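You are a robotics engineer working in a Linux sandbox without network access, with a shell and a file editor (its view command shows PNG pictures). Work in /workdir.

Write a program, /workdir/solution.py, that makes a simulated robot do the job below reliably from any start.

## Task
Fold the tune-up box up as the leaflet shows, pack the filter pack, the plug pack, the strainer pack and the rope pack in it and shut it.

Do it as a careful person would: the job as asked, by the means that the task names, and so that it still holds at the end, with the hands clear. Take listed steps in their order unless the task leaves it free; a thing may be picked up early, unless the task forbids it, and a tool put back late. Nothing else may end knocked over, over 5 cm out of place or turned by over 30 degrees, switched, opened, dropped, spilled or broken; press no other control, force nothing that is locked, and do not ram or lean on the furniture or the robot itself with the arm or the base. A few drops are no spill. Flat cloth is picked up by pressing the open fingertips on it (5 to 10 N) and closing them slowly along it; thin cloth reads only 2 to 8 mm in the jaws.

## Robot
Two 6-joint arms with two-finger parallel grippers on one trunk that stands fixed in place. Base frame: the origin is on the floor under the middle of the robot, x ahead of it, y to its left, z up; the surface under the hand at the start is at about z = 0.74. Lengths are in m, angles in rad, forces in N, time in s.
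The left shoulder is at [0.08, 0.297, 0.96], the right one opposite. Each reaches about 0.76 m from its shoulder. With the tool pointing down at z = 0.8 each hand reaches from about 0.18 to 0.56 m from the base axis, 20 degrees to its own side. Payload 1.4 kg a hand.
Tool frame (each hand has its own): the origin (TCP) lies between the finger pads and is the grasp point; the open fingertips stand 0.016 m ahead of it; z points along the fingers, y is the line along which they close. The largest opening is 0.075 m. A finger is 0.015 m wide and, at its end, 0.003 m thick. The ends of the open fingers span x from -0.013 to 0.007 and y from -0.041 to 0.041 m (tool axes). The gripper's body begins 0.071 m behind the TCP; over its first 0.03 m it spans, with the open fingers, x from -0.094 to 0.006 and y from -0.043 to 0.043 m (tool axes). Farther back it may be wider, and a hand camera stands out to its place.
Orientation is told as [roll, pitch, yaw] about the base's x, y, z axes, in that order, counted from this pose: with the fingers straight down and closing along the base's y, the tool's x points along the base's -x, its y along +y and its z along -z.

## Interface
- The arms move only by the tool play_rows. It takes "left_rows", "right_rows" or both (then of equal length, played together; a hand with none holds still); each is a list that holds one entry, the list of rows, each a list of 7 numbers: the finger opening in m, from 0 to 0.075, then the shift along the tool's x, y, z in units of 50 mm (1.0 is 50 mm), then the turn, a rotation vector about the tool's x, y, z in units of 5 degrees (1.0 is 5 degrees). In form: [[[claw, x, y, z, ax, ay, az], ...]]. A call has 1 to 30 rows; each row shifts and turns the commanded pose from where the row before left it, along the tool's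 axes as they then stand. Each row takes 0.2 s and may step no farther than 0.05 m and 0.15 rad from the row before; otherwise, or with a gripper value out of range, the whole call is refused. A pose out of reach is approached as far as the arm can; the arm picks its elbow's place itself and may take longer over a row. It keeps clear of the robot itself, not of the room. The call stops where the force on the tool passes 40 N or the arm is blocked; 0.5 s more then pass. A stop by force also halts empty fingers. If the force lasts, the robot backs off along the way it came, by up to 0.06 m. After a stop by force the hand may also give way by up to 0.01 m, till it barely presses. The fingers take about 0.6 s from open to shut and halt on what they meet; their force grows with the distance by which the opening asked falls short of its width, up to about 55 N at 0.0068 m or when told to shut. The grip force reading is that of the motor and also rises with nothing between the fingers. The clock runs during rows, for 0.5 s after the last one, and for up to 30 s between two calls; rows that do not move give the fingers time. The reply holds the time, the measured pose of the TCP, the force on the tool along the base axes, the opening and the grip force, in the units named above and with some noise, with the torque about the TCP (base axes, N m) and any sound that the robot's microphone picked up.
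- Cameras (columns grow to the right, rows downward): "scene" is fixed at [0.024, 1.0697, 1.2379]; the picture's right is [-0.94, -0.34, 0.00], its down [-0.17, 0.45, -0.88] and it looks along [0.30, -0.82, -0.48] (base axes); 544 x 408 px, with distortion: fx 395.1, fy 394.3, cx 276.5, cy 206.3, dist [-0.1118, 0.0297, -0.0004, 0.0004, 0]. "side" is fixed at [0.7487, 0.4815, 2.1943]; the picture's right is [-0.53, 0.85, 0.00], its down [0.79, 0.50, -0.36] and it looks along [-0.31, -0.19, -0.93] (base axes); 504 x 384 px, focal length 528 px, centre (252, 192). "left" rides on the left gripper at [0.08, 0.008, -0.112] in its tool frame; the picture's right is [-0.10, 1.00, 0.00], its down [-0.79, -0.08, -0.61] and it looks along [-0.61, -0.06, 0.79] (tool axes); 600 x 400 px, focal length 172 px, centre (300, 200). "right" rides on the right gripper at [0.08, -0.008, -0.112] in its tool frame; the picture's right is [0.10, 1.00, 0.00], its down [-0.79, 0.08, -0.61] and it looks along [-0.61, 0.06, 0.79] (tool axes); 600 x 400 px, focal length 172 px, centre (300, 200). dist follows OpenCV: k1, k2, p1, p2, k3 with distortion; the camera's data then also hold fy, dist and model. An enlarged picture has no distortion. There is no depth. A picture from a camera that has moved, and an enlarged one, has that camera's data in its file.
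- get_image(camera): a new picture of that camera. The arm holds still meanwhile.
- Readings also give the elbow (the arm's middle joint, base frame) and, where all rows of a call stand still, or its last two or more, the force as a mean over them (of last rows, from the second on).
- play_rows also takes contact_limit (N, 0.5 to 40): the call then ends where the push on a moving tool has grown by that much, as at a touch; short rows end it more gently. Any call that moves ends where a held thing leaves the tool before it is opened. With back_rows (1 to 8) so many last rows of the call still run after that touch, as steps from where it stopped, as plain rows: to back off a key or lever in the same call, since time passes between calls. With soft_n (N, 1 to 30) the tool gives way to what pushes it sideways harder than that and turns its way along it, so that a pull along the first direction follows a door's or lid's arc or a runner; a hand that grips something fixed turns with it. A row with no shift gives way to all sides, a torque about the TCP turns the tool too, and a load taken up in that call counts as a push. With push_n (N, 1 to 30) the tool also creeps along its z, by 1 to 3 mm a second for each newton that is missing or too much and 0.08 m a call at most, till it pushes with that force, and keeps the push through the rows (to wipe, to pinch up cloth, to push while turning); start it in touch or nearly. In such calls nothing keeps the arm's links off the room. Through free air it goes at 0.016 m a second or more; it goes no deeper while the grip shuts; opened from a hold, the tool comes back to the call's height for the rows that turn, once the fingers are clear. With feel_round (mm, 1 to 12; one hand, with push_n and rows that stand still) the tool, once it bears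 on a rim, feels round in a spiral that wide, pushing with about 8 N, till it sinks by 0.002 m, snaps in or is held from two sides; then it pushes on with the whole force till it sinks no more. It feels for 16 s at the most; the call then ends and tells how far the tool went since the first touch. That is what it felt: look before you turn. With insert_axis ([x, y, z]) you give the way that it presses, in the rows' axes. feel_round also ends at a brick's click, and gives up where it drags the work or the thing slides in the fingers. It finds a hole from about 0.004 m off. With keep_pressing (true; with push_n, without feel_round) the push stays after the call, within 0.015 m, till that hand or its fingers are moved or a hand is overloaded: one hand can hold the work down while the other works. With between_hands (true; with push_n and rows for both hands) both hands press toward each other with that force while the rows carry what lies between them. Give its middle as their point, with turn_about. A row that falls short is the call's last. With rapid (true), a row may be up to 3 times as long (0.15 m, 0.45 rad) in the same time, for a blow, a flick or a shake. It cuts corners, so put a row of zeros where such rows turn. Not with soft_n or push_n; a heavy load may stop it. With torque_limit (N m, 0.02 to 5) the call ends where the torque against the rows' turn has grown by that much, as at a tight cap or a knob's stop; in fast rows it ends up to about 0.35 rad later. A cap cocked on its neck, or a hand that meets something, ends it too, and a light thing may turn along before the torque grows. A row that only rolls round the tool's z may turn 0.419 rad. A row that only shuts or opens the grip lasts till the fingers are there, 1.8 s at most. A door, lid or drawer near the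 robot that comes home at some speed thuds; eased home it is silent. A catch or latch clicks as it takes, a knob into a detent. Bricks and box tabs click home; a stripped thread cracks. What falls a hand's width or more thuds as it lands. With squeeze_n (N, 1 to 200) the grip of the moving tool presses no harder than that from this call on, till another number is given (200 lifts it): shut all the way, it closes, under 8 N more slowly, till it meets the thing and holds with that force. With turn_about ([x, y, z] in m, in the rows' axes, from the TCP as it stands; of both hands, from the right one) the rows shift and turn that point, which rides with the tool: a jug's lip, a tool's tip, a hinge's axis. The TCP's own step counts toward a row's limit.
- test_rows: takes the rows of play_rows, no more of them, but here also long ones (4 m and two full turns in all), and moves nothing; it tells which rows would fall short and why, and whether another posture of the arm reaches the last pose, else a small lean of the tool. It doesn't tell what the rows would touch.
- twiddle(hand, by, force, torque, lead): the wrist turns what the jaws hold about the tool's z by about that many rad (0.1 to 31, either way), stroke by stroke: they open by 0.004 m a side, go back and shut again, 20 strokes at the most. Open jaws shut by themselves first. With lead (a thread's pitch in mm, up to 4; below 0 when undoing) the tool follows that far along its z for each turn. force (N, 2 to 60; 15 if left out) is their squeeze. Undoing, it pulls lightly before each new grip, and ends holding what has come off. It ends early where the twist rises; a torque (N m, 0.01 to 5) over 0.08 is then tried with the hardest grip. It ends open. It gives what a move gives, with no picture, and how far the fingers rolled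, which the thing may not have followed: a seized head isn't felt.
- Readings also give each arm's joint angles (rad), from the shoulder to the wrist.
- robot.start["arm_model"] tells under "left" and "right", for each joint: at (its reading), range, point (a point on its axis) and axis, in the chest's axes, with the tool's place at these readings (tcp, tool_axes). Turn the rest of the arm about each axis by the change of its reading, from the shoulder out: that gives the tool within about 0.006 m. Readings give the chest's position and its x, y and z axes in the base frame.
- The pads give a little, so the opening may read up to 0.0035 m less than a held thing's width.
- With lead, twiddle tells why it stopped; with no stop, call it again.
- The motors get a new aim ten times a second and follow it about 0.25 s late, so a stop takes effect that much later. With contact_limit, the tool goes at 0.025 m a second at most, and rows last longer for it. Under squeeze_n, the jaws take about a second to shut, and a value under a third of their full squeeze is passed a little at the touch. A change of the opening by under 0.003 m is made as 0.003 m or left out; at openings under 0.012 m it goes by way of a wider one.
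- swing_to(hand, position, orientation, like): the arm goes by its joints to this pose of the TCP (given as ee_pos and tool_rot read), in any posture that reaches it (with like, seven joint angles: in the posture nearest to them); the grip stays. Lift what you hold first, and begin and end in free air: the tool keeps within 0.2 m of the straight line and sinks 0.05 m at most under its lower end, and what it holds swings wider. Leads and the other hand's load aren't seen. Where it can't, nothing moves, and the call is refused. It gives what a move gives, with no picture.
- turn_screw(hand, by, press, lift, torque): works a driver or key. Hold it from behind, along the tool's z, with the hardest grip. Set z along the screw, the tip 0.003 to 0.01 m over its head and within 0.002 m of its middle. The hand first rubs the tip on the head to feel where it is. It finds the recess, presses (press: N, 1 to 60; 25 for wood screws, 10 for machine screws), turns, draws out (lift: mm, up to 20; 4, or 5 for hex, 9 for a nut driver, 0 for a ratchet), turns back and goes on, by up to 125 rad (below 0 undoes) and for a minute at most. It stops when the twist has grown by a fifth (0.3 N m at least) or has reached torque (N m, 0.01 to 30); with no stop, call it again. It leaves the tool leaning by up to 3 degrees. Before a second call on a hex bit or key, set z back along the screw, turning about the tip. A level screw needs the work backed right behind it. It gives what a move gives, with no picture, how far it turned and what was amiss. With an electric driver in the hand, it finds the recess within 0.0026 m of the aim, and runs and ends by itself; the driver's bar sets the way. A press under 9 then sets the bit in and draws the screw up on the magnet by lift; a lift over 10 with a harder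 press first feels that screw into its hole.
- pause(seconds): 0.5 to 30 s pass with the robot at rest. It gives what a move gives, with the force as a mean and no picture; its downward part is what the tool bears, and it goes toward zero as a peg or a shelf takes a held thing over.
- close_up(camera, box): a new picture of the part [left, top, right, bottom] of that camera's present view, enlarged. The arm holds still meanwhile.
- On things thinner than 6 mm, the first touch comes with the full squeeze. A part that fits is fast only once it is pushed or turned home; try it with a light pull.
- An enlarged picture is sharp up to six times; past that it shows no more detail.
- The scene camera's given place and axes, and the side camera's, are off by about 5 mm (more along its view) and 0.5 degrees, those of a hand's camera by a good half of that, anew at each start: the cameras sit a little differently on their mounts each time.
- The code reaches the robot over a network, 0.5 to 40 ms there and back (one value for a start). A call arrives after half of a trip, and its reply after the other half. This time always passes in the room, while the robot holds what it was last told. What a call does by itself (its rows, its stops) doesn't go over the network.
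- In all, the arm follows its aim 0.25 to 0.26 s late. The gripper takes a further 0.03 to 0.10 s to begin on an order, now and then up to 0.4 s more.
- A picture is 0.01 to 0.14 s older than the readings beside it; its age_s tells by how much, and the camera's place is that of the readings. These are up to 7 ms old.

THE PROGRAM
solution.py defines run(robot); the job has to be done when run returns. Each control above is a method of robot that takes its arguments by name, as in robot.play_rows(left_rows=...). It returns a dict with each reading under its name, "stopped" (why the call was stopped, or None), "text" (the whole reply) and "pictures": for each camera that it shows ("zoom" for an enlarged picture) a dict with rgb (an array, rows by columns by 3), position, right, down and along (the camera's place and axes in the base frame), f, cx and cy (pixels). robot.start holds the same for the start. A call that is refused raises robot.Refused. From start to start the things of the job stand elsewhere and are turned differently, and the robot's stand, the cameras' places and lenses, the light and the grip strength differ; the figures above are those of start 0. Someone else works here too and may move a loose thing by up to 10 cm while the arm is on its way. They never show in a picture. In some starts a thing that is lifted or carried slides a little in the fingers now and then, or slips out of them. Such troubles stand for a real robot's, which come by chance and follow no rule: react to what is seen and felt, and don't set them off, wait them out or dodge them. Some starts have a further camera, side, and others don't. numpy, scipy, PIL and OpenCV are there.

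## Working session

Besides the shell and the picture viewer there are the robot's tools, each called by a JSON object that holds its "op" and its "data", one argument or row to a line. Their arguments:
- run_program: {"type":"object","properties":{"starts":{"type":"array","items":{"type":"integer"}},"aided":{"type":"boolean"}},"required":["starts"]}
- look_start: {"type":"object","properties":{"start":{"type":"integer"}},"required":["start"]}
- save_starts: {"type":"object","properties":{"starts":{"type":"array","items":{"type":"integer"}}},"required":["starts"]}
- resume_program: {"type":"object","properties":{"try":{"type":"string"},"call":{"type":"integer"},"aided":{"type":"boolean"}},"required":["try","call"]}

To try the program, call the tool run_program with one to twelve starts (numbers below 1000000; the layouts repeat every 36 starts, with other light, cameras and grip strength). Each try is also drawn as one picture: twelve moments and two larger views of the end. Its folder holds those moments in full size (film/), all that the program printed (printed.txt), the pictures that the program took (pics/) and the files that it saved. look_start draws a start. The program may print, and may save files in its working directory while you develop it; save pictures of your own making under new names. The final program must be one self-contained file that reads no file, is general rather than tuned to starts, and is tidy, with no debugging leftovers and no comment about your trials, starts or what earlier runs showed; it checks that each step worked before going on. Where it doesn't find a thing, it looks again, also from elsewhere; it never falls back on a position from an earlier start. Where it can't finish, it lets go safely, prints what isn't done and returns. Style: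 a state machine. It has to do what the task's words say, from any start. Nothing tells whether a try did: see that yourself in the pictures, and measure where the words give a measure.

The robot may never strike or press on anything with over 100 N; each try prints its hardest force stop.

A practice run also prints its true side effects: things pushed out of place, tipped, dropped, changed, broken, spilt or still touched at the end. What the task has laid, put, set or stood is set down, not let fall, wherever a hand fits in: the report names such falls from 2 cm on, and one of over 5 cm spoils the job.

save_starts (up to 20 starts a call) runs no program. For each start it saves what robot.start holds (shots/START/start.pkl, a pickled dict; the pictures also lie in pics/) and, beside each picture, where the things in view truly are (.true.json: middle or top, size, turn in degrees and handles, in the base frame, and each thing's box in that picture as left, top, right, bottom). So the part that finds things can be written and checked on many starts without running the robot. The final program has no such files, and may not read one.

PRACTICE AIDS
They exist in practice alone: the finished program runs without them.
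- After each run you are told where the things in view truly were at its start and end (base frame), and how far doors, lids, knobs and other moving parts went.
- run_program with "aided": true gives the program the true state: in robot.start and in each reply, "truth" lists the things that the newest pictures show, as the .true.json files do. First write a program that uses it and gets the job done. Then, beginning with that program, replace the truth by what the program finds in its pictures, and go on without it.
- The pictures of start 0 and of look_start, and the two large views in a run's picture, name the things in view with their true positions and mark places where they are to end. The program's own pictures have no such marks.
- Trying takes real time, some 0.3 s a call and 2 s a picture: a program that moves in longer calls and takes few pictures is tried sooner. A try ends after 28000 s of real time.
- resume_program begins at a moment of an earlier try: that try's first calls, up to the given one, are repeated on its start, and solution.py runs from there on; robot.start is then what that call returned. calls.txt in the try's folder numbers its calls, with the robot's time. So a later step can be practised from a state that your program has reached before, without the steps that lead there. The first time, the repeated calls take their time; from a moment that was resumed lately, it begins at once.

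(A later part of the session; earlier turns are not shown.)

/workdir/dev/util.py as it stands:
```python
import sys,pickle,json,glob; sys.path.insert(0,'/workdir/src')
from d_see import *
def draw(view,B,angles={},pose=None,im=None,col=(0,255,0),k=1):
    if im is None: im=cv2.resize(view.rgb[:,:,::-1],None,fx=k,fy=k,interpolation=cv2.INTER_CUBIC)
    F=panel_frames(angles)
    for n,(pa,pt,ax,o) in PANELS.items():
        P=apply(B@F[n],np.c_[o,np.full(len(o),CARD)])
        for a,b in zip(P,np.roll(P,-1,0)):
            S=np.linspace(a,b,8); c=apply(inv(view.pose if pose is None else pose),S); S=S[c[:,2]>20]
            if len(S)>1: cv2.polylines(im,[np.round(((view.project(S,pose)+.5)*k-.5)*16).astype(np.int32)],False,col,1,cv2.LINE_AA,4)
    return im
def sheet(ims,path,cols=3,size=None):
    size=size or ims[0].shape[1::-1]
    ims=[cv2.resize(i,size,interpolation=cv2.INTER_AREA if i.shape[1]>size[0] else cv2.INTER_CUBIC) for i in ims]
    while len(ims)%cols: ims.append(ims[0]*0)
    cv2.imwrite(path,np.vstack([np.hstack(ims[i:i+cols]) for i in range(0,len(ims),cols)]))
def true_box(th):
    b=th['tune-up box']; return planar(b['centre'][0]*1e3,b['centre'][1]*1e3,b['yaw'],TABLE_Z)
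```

```bash
cd /workdir; ls; wc -l src/*.py; ls runs | tail -20; cat solution.py; cat dev/run.py
```

```text
dev
pics
runs
shots
solution.py
src
start0
view
   115 src/a_geom.py
   237 src/b_arm.py
    90 src/c_box.py
   428 src/d_see.py
   106 src/e_rig.py
   183 src/f_plan.py
   268 src/f_zeyes.py
   573 src/g_fold.py
   128 src/h_shut.py
   172 src/i_pack.py
   229 src/j_job.py
  2529 total
088_start21
089_start21
090_start21
091_start21
092_start21
093_start21
094_start0
094_start5
095_start0
095_start21
096_start21
097_start0
098_start0
099_start0
100_start0
101_start0
102_start0
102_start21
102_start3
102_start5
import sys; sys.path.insert(0,'/workdir/dev')
from run import *
def run(robot): go(robot,stop_at=lambda R:R.state=='turn_ears' or R.hands.robot.n>380)
"""Development wrapper: logs, saves views and states. solution.py: from run import *"""
import sys; sys.path.insert(0,'/workdir/src'); sys.path.insert(0,'/workdir/dev')
import builtins,pickle,os,copy,time,glob
def ints(v): return ','.join(str(int(round(x))) for x in v)
builtins.ints=ints
from j_job import *
from util import draw,sheet,true_box
np.set_printoptions(precision=1,suppress=True,linewidth=200)
NAMES={'left side':'near side','right side':'far side','left front ear':'near front ear','right front ear':'far front ear','left back ear':'near back ear','right back ear':'far back ear','front wall':'front','wall top':'ridge','inner wall':'inner','back wall':'back','lid':'lid','lid flap':'flap','left lid wing':'near wing','right lid wing':'far wing'}
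SHORT={'near side':'nS','far side':'fS','near front ear':'nFE','far front ear':'fFE','near back ear':'nBE','far back ear':'fBE','front':'F','ridge':'R','inner':'I','back':'B','lid':'L','flap':'T','near wing':'nW','far wing':'fW'}
def true_angles(reply): return {NAMES[t['name'][12:]]:t['now'] for t in reply.get('truth',[]) if t['name'][12:] in NAMES}
def tthing(reply,name='tune-up box'): return next((t for t in reply.get('truth',[]) if t['name']==name),None)
class Counting:
    def __init__(s,r): s.r=r; s.n=0; s.start=r.start; s.Refused=r.Refused; s.last=r.start
    def __getattr__(s,k):
        f=getattr(s.r,k)
        if not callable(f): return f
        def g(**a): s.n+=1; s.last=f(**a); return s.last
        return g
class Dev(Job):
    """Everything goes to log.txt; only lines that matter are printed."""
    stop_at=None; keep_views=True; verbose=False
    def __init__(s,robot):
        if 'left_ee_pos' not in robot.start: robot.start=robot.pause(seconds=0.5)
        super().__init__(Counting(robot)); s.ang={}; s.shown={}; s.k=0; s.tb=None; s.logf=open('log.txt','w')
        mv=s.hands.move
        def loud(*a,**k):
            r=mv(*a,**k)
            if r: s.note('#   !! '+r[:40]+r[52:90],*a[0])
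            elif s.verbose: s.note('#    .',*a[0])
            return r
        s.hands.move=loud
    def truth(s):
        r=s.hands.robot.last; s.ang.update(true_angles(r)); s.tb=tthing(r) or s.tb
    def note(s,text,*hands):
        s.truth(); r=s.hands.reply; out=f"[{s.hands.robot.n}] {r['time']:.0f}s {text.lstrip('#')}"
        new=[k for k in CREASES if k in s.ang and abs(s.ang[k]-s.shown.get(k,0))>1.5]; s.shown.update({k:s.ang[k] for k in new})
        if new: out+=' {'+' '.join(f'{SHORT[k]}={s.ang[k]:.0f}' for k in new)+'}'
        if s.tb:
            b=np.array([s.tb['centre'][0]*1e3,s.tb['centre'][1]*1e3,s.tb['yaw']]); d=b-getattr(s,'b0',b)
            if np.abs(d).max()>1.5 or not hasattr(s,'b0'): s.b0=b; out+=f' <moved {ints(d)}>'
        for h in hands:
            T=inv(s.estimate.box())@s.where(h); Bx=s.estimate.box()[:3,:3]
            out+=f" | {h[0]} {ints(apply(T,(1,0,TIP)))} F={ints(Bx.T@s.hands.force(h))} g={s.hands.gap(h):.1f}/{r[h+'_grip_force']:.0f}N"
        if hands and r.get('heard'): out+=f" heard={r['heard']}"
        s.logf.write(out+'\n'); s.logf.flush()
    def view(s,cam,around=None):
        v=super().view(cam,around); s.truth(); s.k+=1; v.k=s.k; v.truth=s.hands.robot.last.get('truth')
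        return v
    def dump(s,views,tag):
        if not s.keep_views: return
        vs=[]
        for v in views:
            w=copy.copy(v); w.hsv=w.card=w.warm=None; w.rgb=cv2.imencode('.png',v.rgb)[1]; w.hidden=np.packbits(v.hidden>.5); w.robot=np.packbits(v.robot>0); w.box=np.packbits(v.box>0); vs.append(w)
        pickle.dump(dict(views=vs,est=s.estimate,unsure=s.unsure,things=s.things,packed=s.packed,ang=s.ang,box=s.tb),open(f'{tag}{views[-1].k:03d}.pkl','wb'))
    def fit_box(s,views,span,turn):
        s.dump(views,'v'); u=set(s.unsure); ok=super().fit_box(views,span,turn); E=s.estimate; a=E.angles(); b=s.tb
        off=[f"{SHORT[k]}={a[k]:.0f}"+(f"/{s.ang[k]:.0f}" if k in s.ang else '') for k in CREASES if k in u or (k in s.ang and abs(a[k]-s.ang[k])>6)]
        err=E.x[E.part['place']]-[b['centre'][0]*1e3,b['centre'][1]*1e3,b['yaw']] if b and E.lying_on=='floor' else None
        s.note(f"#   v{views[-1].k} at {ints(E.x[E.part['place']])} {' '.join(off)}"+(f" ERR {ints(err)}" if err is not None and (np.abs(err)>(7,7,2)).any() else ''))
        return ok
    def sight(s,view,name,doubt):
        s.dump([view],'p'); ok=super().sight(view,name,doubt); t=tthing({'truth':view.truth or []},name+' pack')
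        if ok and t: P=s.pose_of(name); s.note(f"#   p{view.k} {name} off by {ints(P[:2,3]-np.array(t['centre'][:2])*1e3)} {wrap(heading(P[:,0])-t['yaw'],180):.0f}")
        return ok
    def see_held(s,hand,name,grasp):
        g=super().see_held(hand,name,grasp); return g
    def note_edges(s,views): s.dump(views,'e')
    def find_table_edges(s):
        super().find_table_edges(); s.note('edges '+' '.join(f'{o:.0f}/{heading(n):.1f}' for n,o in s.edges))
    def recover(s):
        s.note('RECOVER '+s.why); super().recover()
    why=''
    def step(s):
        if s.stop_at and s.stop_at(s): raise SystemExit
        s.save(); s.note('== '+s.state); t=time.process_time()
        try: return super().step()
        except Trouble as e: s.why=str(e); raise
    SAVED=('estimate','things','packed','gains','unsure','calm','edges','held','state','tries','learnt','ang','k')
    def save(s):
        d={k:getattr(s,k) for k in s.SAVED}; d['hands']=(s.hands.told,s.hands.grip); d['pics']={k:dict(p,rgb=np.zeros_like(p['rgb'])[:,:,:1].repeat(3,2)) for k,p in s.hands.robot.start['pictures'].items()}
        import gzip; pickle.dump(d,gzip.open(f's{s.hands.robot.n:04d}.pkl','wb',1))
    def load(s,run,n):
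        import gzip; d=pickle.load(gzip.open(glob.glob(f'/workdir/runs/{run if "_" in run else run+"_start*"}/s{n:04d}.pkl')[0],'rb'))
        s.hands.told,s.hands.grip=d.pop('hands')
        for k,p in d.pop('pics').items(): s.hands.robot.start.setdefault('pictures',{})[k]=p
        s.__dict__.update(d); s.hands.robot.n+=n
def go(robot,resume=None,stop_at=None,tweak=None):
    R=Dev(robot); R.stop_at=stop_at
    if resume: R.load(*resume)
    if tweak: tweak(R)
    try: R.run()
    except SystemExit: pass
    finally: R.note('END '+R.state); print('END',R.state,R.hands.robot.n)
    return R
def load_views(path):
    d=pickle.load(open(path,'rb'))
    for v in d['views']:
        v.rgb=cv2.imdecode(v.rgb,1); h,w=v.rgb.shape[:2]
        v.hidden=np.unpackbits(v.hidden)[:h*w].reshape(h,w).astype(np.float32); v.robot=np.unpackbits(v.robot)[:h*w].reshape(h,w)
        if hasattr(v,'box'): v.box=np.unpackbits(v.box)[:h*w].reshape(h,w)
        v.hsv=cv2.cvtColor(cv2.GaussianBlur(v.rgb.astype(np.float32)/255,(0,0),0.6),cv2.COLOR_RGB2HSV).transpose(2,0,1)
        v.card=card_likeness(v.rgb); v.warm=v.rgb[...,0].astype(np.float32)-v.rgb[...,2]
    return d
```

```bash
cd /workdir; cat src/a_geom.py src/b_arm.py src/c_box.py
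```

```text
import contextlib
import itertools
import math

import cv2
import numpy as np
from scipy import ndimage, optimize
from scipy.spatial import distance
from scipy.spatial.transform import Rotation

# Lengths are in mm and angles in degrees everywhere; the robot's units appear only in Robot calls.

X, Y, Z = np.eye(3)
TOOL_DOWN = np.diag([-1.0, 1.0, -1.0])
HANDS = ("left", "right")
TIP = 16.0                      # the fingertips lie this far ahead of the TCP
OPEN = 75.0


class Trouble(Exception):
    """A step did not work."""


class NoRoom(Trouble):
    """The arms can't do a step where the things now stand."""


class GiveUp(Exception):
    """A step has been tried too often."""


def unit(v):
    v = np.asarray(v, float)
    return v / np.linalg.norm(v)


def wrap(angle, period=360.0):
    return (angle + period / 2) % period - period / 2


def sind(a):
    return math.sin(math.radians(a))


def cosd(a):
    return math.cos(math.radians(a))


def heading(v):
    return math.degrees(math.atan2(v[1], v[0]))


def rot(axis, angle):
    x, y, z = unit(axis)
    k = np.array([[0, -z, y], [z, 0, -x], [-y, x, 0]])
    return np.eye(3) + sind(angle) * k + (1 - cosd(angle)) * k @ k


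def rotvec(R):
    return np.degrees(Rotation.from_matrix(R).as_rotvec())


def from_rotvec(v):
    return Rotation.from_rotvec(np.radians(v)).as_matrix()


def frame(R=None, p=(0, 0, 0)):
    T = np.eye(4)
    if R is not None:
        T[:3, :3] = R
    T[:3, 3] = p
    return T


def shift(*p):
    return frame(None, p[0] if len(p) == 1 else p)


def inv(T):
    return frame(T[:3, :3].T, -T[:3, :3].T @ T[:3, 3])


def apply(T, points):
    return np.asarray(points, float) @ T[:3, :3].T + T[:3, 3]


def turn_about(point, axis, angle):
    R = rot(axis, angle)
    return frame(R, point - R @ np.asarray(point, float))


def planar(x, y, yaw, z=0.0):
    return frame(rot(Z, yaw), (x, y, z))


def blend(A, B, s):
    turn = from_rotvec(s * rotvec(A[:3, :3].T @ B[:3, :3]))
    return frame(A[:3, :3] @ turn, (1 - s) * A[:3, 3] + s * B[:3, 3])


def apart(A, B):
    """Distance and angle between two poses."""
    return np.linalg.norm(A[:3, 3] - B[:3, 3]), np.linalg.norm(rotvec(A[:3, :3].T @ B[:3, :3]))


def aim(along, camera_side):
    """Tool orientation with the fingers pointing along one direction and the camera toward another."""
    z = unit(along)
    x = unit(np.asarray(camera_side, float) - z * np.dot(z, camera_side))
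    return np.column_stack([x, np.cross(z, x), z])


def tip_pose(R, point, tip=(0, 0, TIP)):
    """The TCP pose that puts a given point of the fingers on a point."""
    return frame(R, np.asarray(point, float) - R @ np.asarray(tip, float))
from a_geom import *


# ---------------------------------------------------------------- arms

JOINT_LOW = np.array([-148.0, -88.0, 2.0, -88.0, 2.0, -118.0])
JOINT_HIGH = np.array([173.0, 118.0, 175.0, 88.0, 178.0, 118.0])
SHOULDER_Z = 960.0
UPPER_ARM, FOREARM, FOREARM_SLOPE = 264.0, math.hypot(245, 60), math.atan2(60, 245)
WRIST_IN_TOOL = np.array([-44.0, 0.0, -166.3])
JOINT_STIFFNESS = np.array([4.0, 7.0, 5.5, 0.3, 0.3, 0.17])     # N m per degree


def side_of(hand):
    return 1.0 if hand == "left" else -1.0


def arm_base(hand):
    return np.array([60.0, 300.0 * side_of(hand), SHOULDER_Z])


def posture(hand, T):
    """Joint angles for a TCP pose, the margin to the nearest joint limit, and points along the arm."""
    s = side_of(hand)
    wrist = apply(T, WRIST_IN_TOOL)
    d = wrist - arm_base(hand)
    yaw = heading(d)
    plane = rot(Z, yaw)
    R = plane.T @ T[:3, :3]
    pitch = math.atan2(-R[0, 2], -R[2, 2])
    roll = math.degrees(math.asin(max(-1.0, min(1.0, R[1, 2]))))
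    rest = (rot(Y, math.degrees(pitch)) @ rot(X, roll)).T @ R @ TOOL_DOWN
    spin = heading(rest[:, 0])
    r = math.hypot(d[0], d[1]) - 20 + 74 * math.sin(pitch)
    h = d[2] + 74 * math.cos(pitch)
    span = math.hypot(r, h)
    spare = UPPER_ARM + FOREARM - span
    span = min(max(span, 30.0), UPPER_ARM + FOREARM - 1e-6)
    upper = math.atan2(h, r) + math.acos((UPPER_ARM ** 2 + span ** 2 - FOREARM ** 2) / (2 * UPPER_ARM * span))
    er, eh = UPPER_ARM * math.cos(upper), UPPER_ARM * math.sin(upper)
    fore = math.degrees(FOREARM_SLOPE - math.atan2(h - eh, r - er))
    q2 = 90 - math.degrees(upper)
    q = np.array([-s * yaw, q2, 90 + fore - q2, 90 + math.degrees(pitch) - fore, 90 + s * roll, s * spin])
    margin = min(np.min(q - JOINT_LOW), np.min(JOINT_HIGH - q), spare)
    points = [arm_base(hand) + plane @ (20 + a, 0, b) for a, b in ((0, 0), (er, eh), (r, h))] + [wrist]
    return q, margin, np.array(points)


def true_pose(hand, q, errors=np.zeros(27)):
    """The TCP pose for joint readings, given the arm's errors: 6 joint offsets, then 7 link shifts."""
    s = side_of(hand)
    q = q + errors[:6]
    links = ((rot(Z, -s * q[0]), arm_base(hand)), (rot(Y, q[1]), (20, 0, 0)), (rot(Y, q[2] - 90), (0, 0, 264)),
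             (rot(Y, q[3] - 90), (245, 0, 60)), (rot(X, s * (q[4] - 90)), (0, 0, -74)),
             (rot(Z, s * q[5]), (0, 0, 0)), (TOOL_DOWN, (-44, 0, -166.3)))
    T = np.eye(4)
    for (R, p), off in zip(links, errors[6:].reshape(7, 3)):
        T = T @ frame(R, p + off)
    return T


def joint_give(hand, q, point):
    """How far each joint gives way per newton along x, y and z at a point of the tool."""
    here = apply(true_pose(hand, q), point)
    levers = np.array([apply(true_pose(hand, q + 0.01 * e), point) - here for e in np.eye(6)]) / math.radians(10)
    return levers / JOINT_STIFFNESS[:, None]


def camera_mount(hand):
    s = side_of(hand)
    axes = np.array([[-0.0978 * s, -0.7866, -0.6096], [0.9952, -0.0773 * s, -0.0599 * s], [0, -0.6126, 0.7904]])
    return frame(Rotation.from_matrix(axes).as_matrix(), (79.8, 7.8 * s, -112.0))


def cuboid(xs, ys, zs):
    return np.array([(x, y, z) for x in xs for y in ys for z in zs], float)


CORNERS = cuboid((-1, 1), (-1, 1), (-1, 1))


def rod(a, b, radius):
    along = unit(np.subtract(b, a))
    across = unit(np.cross(along, X if abs(along[0]) < 0.8 else Y))
    ring = np.array([rot(along, k * 45) @ across for k in range(8)]) * radius * 1.05
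    return np.vstack([a + ring, b + ring])


def gripper_parts(hand, gap):
    """Convex pieces of the gripper in the tool frame."""
    levels = ((TIP, -5, 3), (-14, -35, 7.5), (-42, -64, 19), (-52, -100, 23), (-65, -100, 23))
    parts = []
    for s in (-1, 1):
        rings = [cuboid((x, 7), (s * gap / 2, s * (gap / 2 + t)), (z,)) for z, x, t in levels]
        parts += [np.vstack(pair) for pair in zip(rings, rings[1:])]
    y = 8 * side_of(hand)
    return parts + [cuboid((-97, 7), (-43, 43), (-90, -65)), rod((-44, 0, -90), (-44, 0, -200), 29),
                    cuboid((68, 98), (y - 12, y + 12), (-135, -105)), rod((-20, 0, -122), (75, y, -124), 6)]


def arm_parts(hand, T):
    """Convex pieces of the arm in the base frame."""
    shoulder, elbow, forearm_end, wrist = posture(hand, T)[2]
    outward = unit(np.cross(T[:3, 2], np.cross(Z, wrist - shoulder)))
    return [rod(shoulder, elbow, 42), rod(elbow, forearm_end, 45), rod(forearm_end, wrist, 40),
            rod(wrist, wrist + 72 * outward, 32), rod(forearm_end, wrist + 55 * outward, 32)]


def build_finger_balls():
    """Balls (x, distance from the pad, z, radius) that fill one finger."""
    balls = []
    for depth in (1.5, 6, 11, 17, 24, 31, 39, 48, 58, 70):
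        radius = np.interp(depth, (0, 30, 58, 68), (3, 7.5, 19, 23)) / 2
        back = np.interp(depth, (0, 58, 68), (-5, -64, -100)) + radius
        count = math.ceil((7 - radius - back) / max(5, 1.3 * radius)) + 1
        balls += [(x, radius, TIP - depth, radius) for x in np.linspace(back, 7 - radius, count)]
    return np.array(balls)


FINGER_BALLS = build_finger_balls()
PALM_BALLS = np.array([(x, y, -78, 14) for x in (-84, -64, -44, -24, -6) for y in (-30, -10, 10, 30)]
                      + [(-44, 0, -z, 30) for z in (105, 125, 145, 166)]
                      + [(83, 0, -120, 24), (50, 0, -123, 12), (25, 0, -123, 12), (0, 0, -122, 12)], float)


def finger_balls(T, gap):
    x, y, z, radius = FINGER_BALLS.T
    centres = np.vstack([np.c_[x, s * (gap / 2 + y), z] for s in (-1, 1)])
    return np.c_[apply(T, centres), np.tile(radius, 2)]


def arm_balls(T, joints):
    """Balls (centre, radius) round the gripper's body and the arm, in the base frame."""
    shoulder, elbow, forearm_end, wrist = joints
    outward = unit(np.cross(T[:3, 2], np.cross(Z, wrist - shoulder)))
    arm = [(*forearm_end, 52), (*(wrist + 65 * outward), 38), (*((forearm_end + wrist) / 2 + 58 * outward), 34)]
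    arm += [(*(forearm_end + s * (elbow - forearm_end)), 36) for s in (0.2, 0.4, 0.6, 0.8)]
    return np.vstack([np.c_[apply(T, PALM_BALLS[:, :3]), PALM_BALLS[:, 3]], arm])


class Hands:
    """Moves the two tools through absolute poses and keeps track of what they were told."""

    def __init__(self, robot):
        self.robot = robot
        self.reply = robot.start
        self.told = {h: self.pose(h) for h in HANDS}
        self.grip = {h: OPEN for h in HANDS}
        self.heard_click = False

    def pose(self, hand):
        R = Rotation.from_euler("xyz", self.reply[hand + "_tool_rot"]).as_matrix() @ TOOL_DOWN
        return frame(R, 1000 * np.array(self.reply[hand + "_ee_pos"]))

    def force(self, hand):
        return np.array(self.reply[hand + "_contact_force"], float)

    def gap(self, hand):
        return 1000 * self.reply[hand + "_finger_gap"]

    def swing(self, hand, T):
        """Goes by the joints; returns whether the robot found a way."""
        q = np.radians(posture(hand, T)[0])
        try:
            self.reply = self.robot.swing_to(
                hand=hand, position=(T[:3, 3] / 1000).tolist(), like=np.insert(q, 2, 0.0).tolist(),
                orientation=Rotation.from_matrix(T[:3, :3] @ TOOL_DOWN).as_euler("xyz").tolist())
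        except self.robot.Refused:
            return False
        self.told[hand] = self.pose(hand) if self.reply["stopped"] else T.copy()
        return not self.reply["stopped"]

    def move(self, paths, speed=150.0, turn=35.0, grips=None, settle=0, **options):
        """Follows the waypoints {hand: [pose, ...]}, with one opening for all of them or one for each.

        Two hands pass their waypoints together. Returns why the robot stopped early, or None.
        """
        step, twist = min(0.2 * speed, 45.0), min(0.2 * turn, 8.0)
        count = max(1, *(len(p) for p in paths.values()))
        stops, openings = {}, {}
        for h, path in paths.items():
            stops[h] = [self.told[h], *path]
            stops[h] += stops[h][-1:] * (count - len(path))
            wanted = (grips or {}).get(h, self.grip[h])
            openings[h] = [self.grip[h], *wanted] if np.ndim(wanted) else [wanted] * (count + 1)
        marks = []
        for i in range(count):
            legs = [apart(*s[i:i + 2]) for s in stops.values()]
            n = max(1, math.ceil(max(max(d / step, a / twist) for d, a in legs) - 1e-6))
            marks += [(i, (k + 1) / n) for k in range(n)]
        marks += marks[-1:] * settle
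        for first in range(0, len(marks), 30):
            tracks, rows = {}, {}
            for h in paths:
                part = marks[first:first + 30]
                tracks[h] = [self.told[h]] + [blend(*stops[h][i:i + 2], s) for i, s in part]
                widths = [np.clip(np.interp(s, (0, 1), openings[h][i:i + 2]), 0, OPEN) for i, s in part]
                rows[h + "_rows"] = [[self._row(*leg) for leg in zip(widths, tracks[h], tracks[h][1:])]]
                self.grip[h] = float(widths[-1])
            self.reply = self.robot.play_rows(**rows, **options)
            self.heard_click |= "click" in str(self.reply.get("heard"))
            stopped = self.reply["stopped"] or ("out of reach" if "out of reach" in self.reply["text"] else None)
            for h, track in tracks.items():
                self.told[h] = self._told_after(h, track, stopped)
            if stopped:
                return stopped
        return None

    @staticmethod
    def _row(width, A, B):
        step = inv(A) @ B
        return [float(width) / 1000] + (step[:3, 3] / 50).tolist() + (rotvec(step[:3, :3]) / 5).tolist()

    def _told_after(self, hand, track, stopped):
        if not stopped:
            return track[-1]
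        here = self.pose(hand)
        if "row's line" not in stopped:
            return here
        fine = [blend(a, b, s) for a, b in zip(track, track[1:]) for s in np.linspace(0, 1, 21)]
        return min(fine, key=lambda T: np.dot(apart(T, here), (1.0, 0.5)))

    def go(self, hand, *poses, grip=None, **options):
        return self.move({hand: list(poses)}, grips=None if grip is None else {hand: grip}, **options)

    def set_grip(self, hand, width, **options):
        return self.go(hand, grip=width, settle=1, **options)

    def pause(self, seconds):
        self.reply = self.robot.pause(seconds=seconds)

    def picture(self, camera, box=None):
        if box is None:
            self.seen = self.robot.get_image(camera=camera)
        else:
            self.seen = self.robot.close_up(camera=camera, box=[int(round(b)) for b in box])
        return self.seen["pictures"][camera if box is None else "zoom"]
from b_arm import *


# ---------------------------------------------------------------- the box

CARD = 3.0
FLUTE = 7.65
TABLE_Z = 740.0


def mirrored(outline):
    return [(-u, v) for u, v in outline[::-1]]


def symmetric(half):
    return half + mirrored(half)


def build_panels():
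    """Panel name -> (parent, point on its crease, crease axis, outline), in the flat blank.

    The origin lies on the table under the middle of the floor; the lid is toward +v.
    """
    ear = [(100, 83.5), (148, 83.5), (148, 124), (138, 143.2), (100, 143.2)]
    wing = [(92.5, 146.3), (100, 148), (110, 154.3), (120, 164), (129, 179), (137.2, 195.3), (137.2, 278.7),
            (92.5, 295.6)]
    panels = {
        "floor": (None, (0, 0), X, symmetric([(96.5, -86.6), (96.5, 86.6)])),
        "front": ("floor", (0, -86.6), -X, symmetric([(98, -140), (98, -86.6)])),
        "ridge": ("front", (0, -139.7), -X, symmetric([(94.3, -146.4), (94.5, -140)])),
        "inner": ("ridge", (0, -146.4), -X, symmetric([(36, -198), (38, -201), (68, -201), (70, -198),
                                                       (91, -198), (94.3, -146.4)])),
        "back": ("floor", (0, 86.6), X, symmetric([(96.5, 86.6), (96.5, 140)])),
        "lid": ("back", (0, 139.7), X, symmetric([(92.5, 140), (92.5, 302.7)])),
        "flap": ("lid", (0, 302.3), X, symmetric([(87, 302.7), (76, 347.5)])),
    }
    for name, s in (("near", -1), ("far", 1)):
        def place(outline, s=s):
            return outline if s > 0 else mirrored(outline)
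        panels[name + " side"] = ("floor", (s * 96.5, 0), -s * Y,
                                  place([(96.5, -83.5), (149.7, -83.5), (149.7, 83.5), (96.5, 83.5)]))
        panels[name + " front ear"] = (name + " side", (0, -83.2), -X, place([(u, -v) for u, v in ear[::-1]]))
        panels[name + " back ear"] = (name + " side", (0, 83.2), X, place(ear))
        panels[name + " wing"] = ("lid", (s * 92.5, 0), -s * Y, place(wing))
    return {name: (parent, np.array([*point, CARD / 2]), axis, np.array(outline, float))
            for name, (parent, point, axis, outline) in panels.items()}


PANELS = build_panels()
CREASES = [name for name in PANELS if name != "floor"]


def panel_frames(angles):
    """Where each panel of the flat blank goes under the given crease angles."""
    frames = {"floor": np.eye(4)}
    for name in CREASES:
        parent, point, axis, _ = PANELS[name]
        frames[name] = frames[parent] @ turn_about(point, axis, angles.get(name, 0.0))
    return frames


class View:
    """A picture with its camera; the pose's columns are right, down and along."""

    def __init__(self, name, picture):
        self.name = name
        self.rgb = np.asarray(picture["rgb"])
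        R = Rotation.from_matrix(np.column_stack([picture[k] for k in ("right", "down", "along")])).as_matrix()
        self.given = self.pose = frame(R, 1000 * np.asarray(picture["position"], float))
        self.f = np.array([picture["f"], picture.get("fy", picture["f"])], float)
        self.centre = np.array([picture["cx"], picture["cy"]], float) - 0.5
        self.size = self.rgb.shape[1::-1]
        if picture.get("dist") is not None:
            K = np.array([[self.f[0], 0, self.centre[0]], [0, self.f[1], self.centre[1]], [0, 0, 1]])
            self.rgb = cv2.undistort(self.rgb, K, np.asarray(picture["dist"], float))

    def project(self, points, pose=None):
        c = apply(inv(self.pose if pose is None else pose), points)
        return self.centre + self.f * c[..., :2] / np.maximum(c[..., 2:], 1.0)

    def rays(self, pixels):
        xy = (np.asarray(pixels, float) - self.centre) / self.f
        return np.concatenate([xy, np.ones_like(xy[..., :1])], -1) @ self.pose[:3, :3].T

    def on_level(self, pixels, z):
        d = self.rays(pixels)
        return self.pose[:3, 3] + d * ((z - self.pose[2, 3]) / d[..., 2:])

    def holds(self, pixels, border=0.0):
        return np.all((pixels >= border) & (pixels <= np.array(self.size) - 1 - border), axis=-1)
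```

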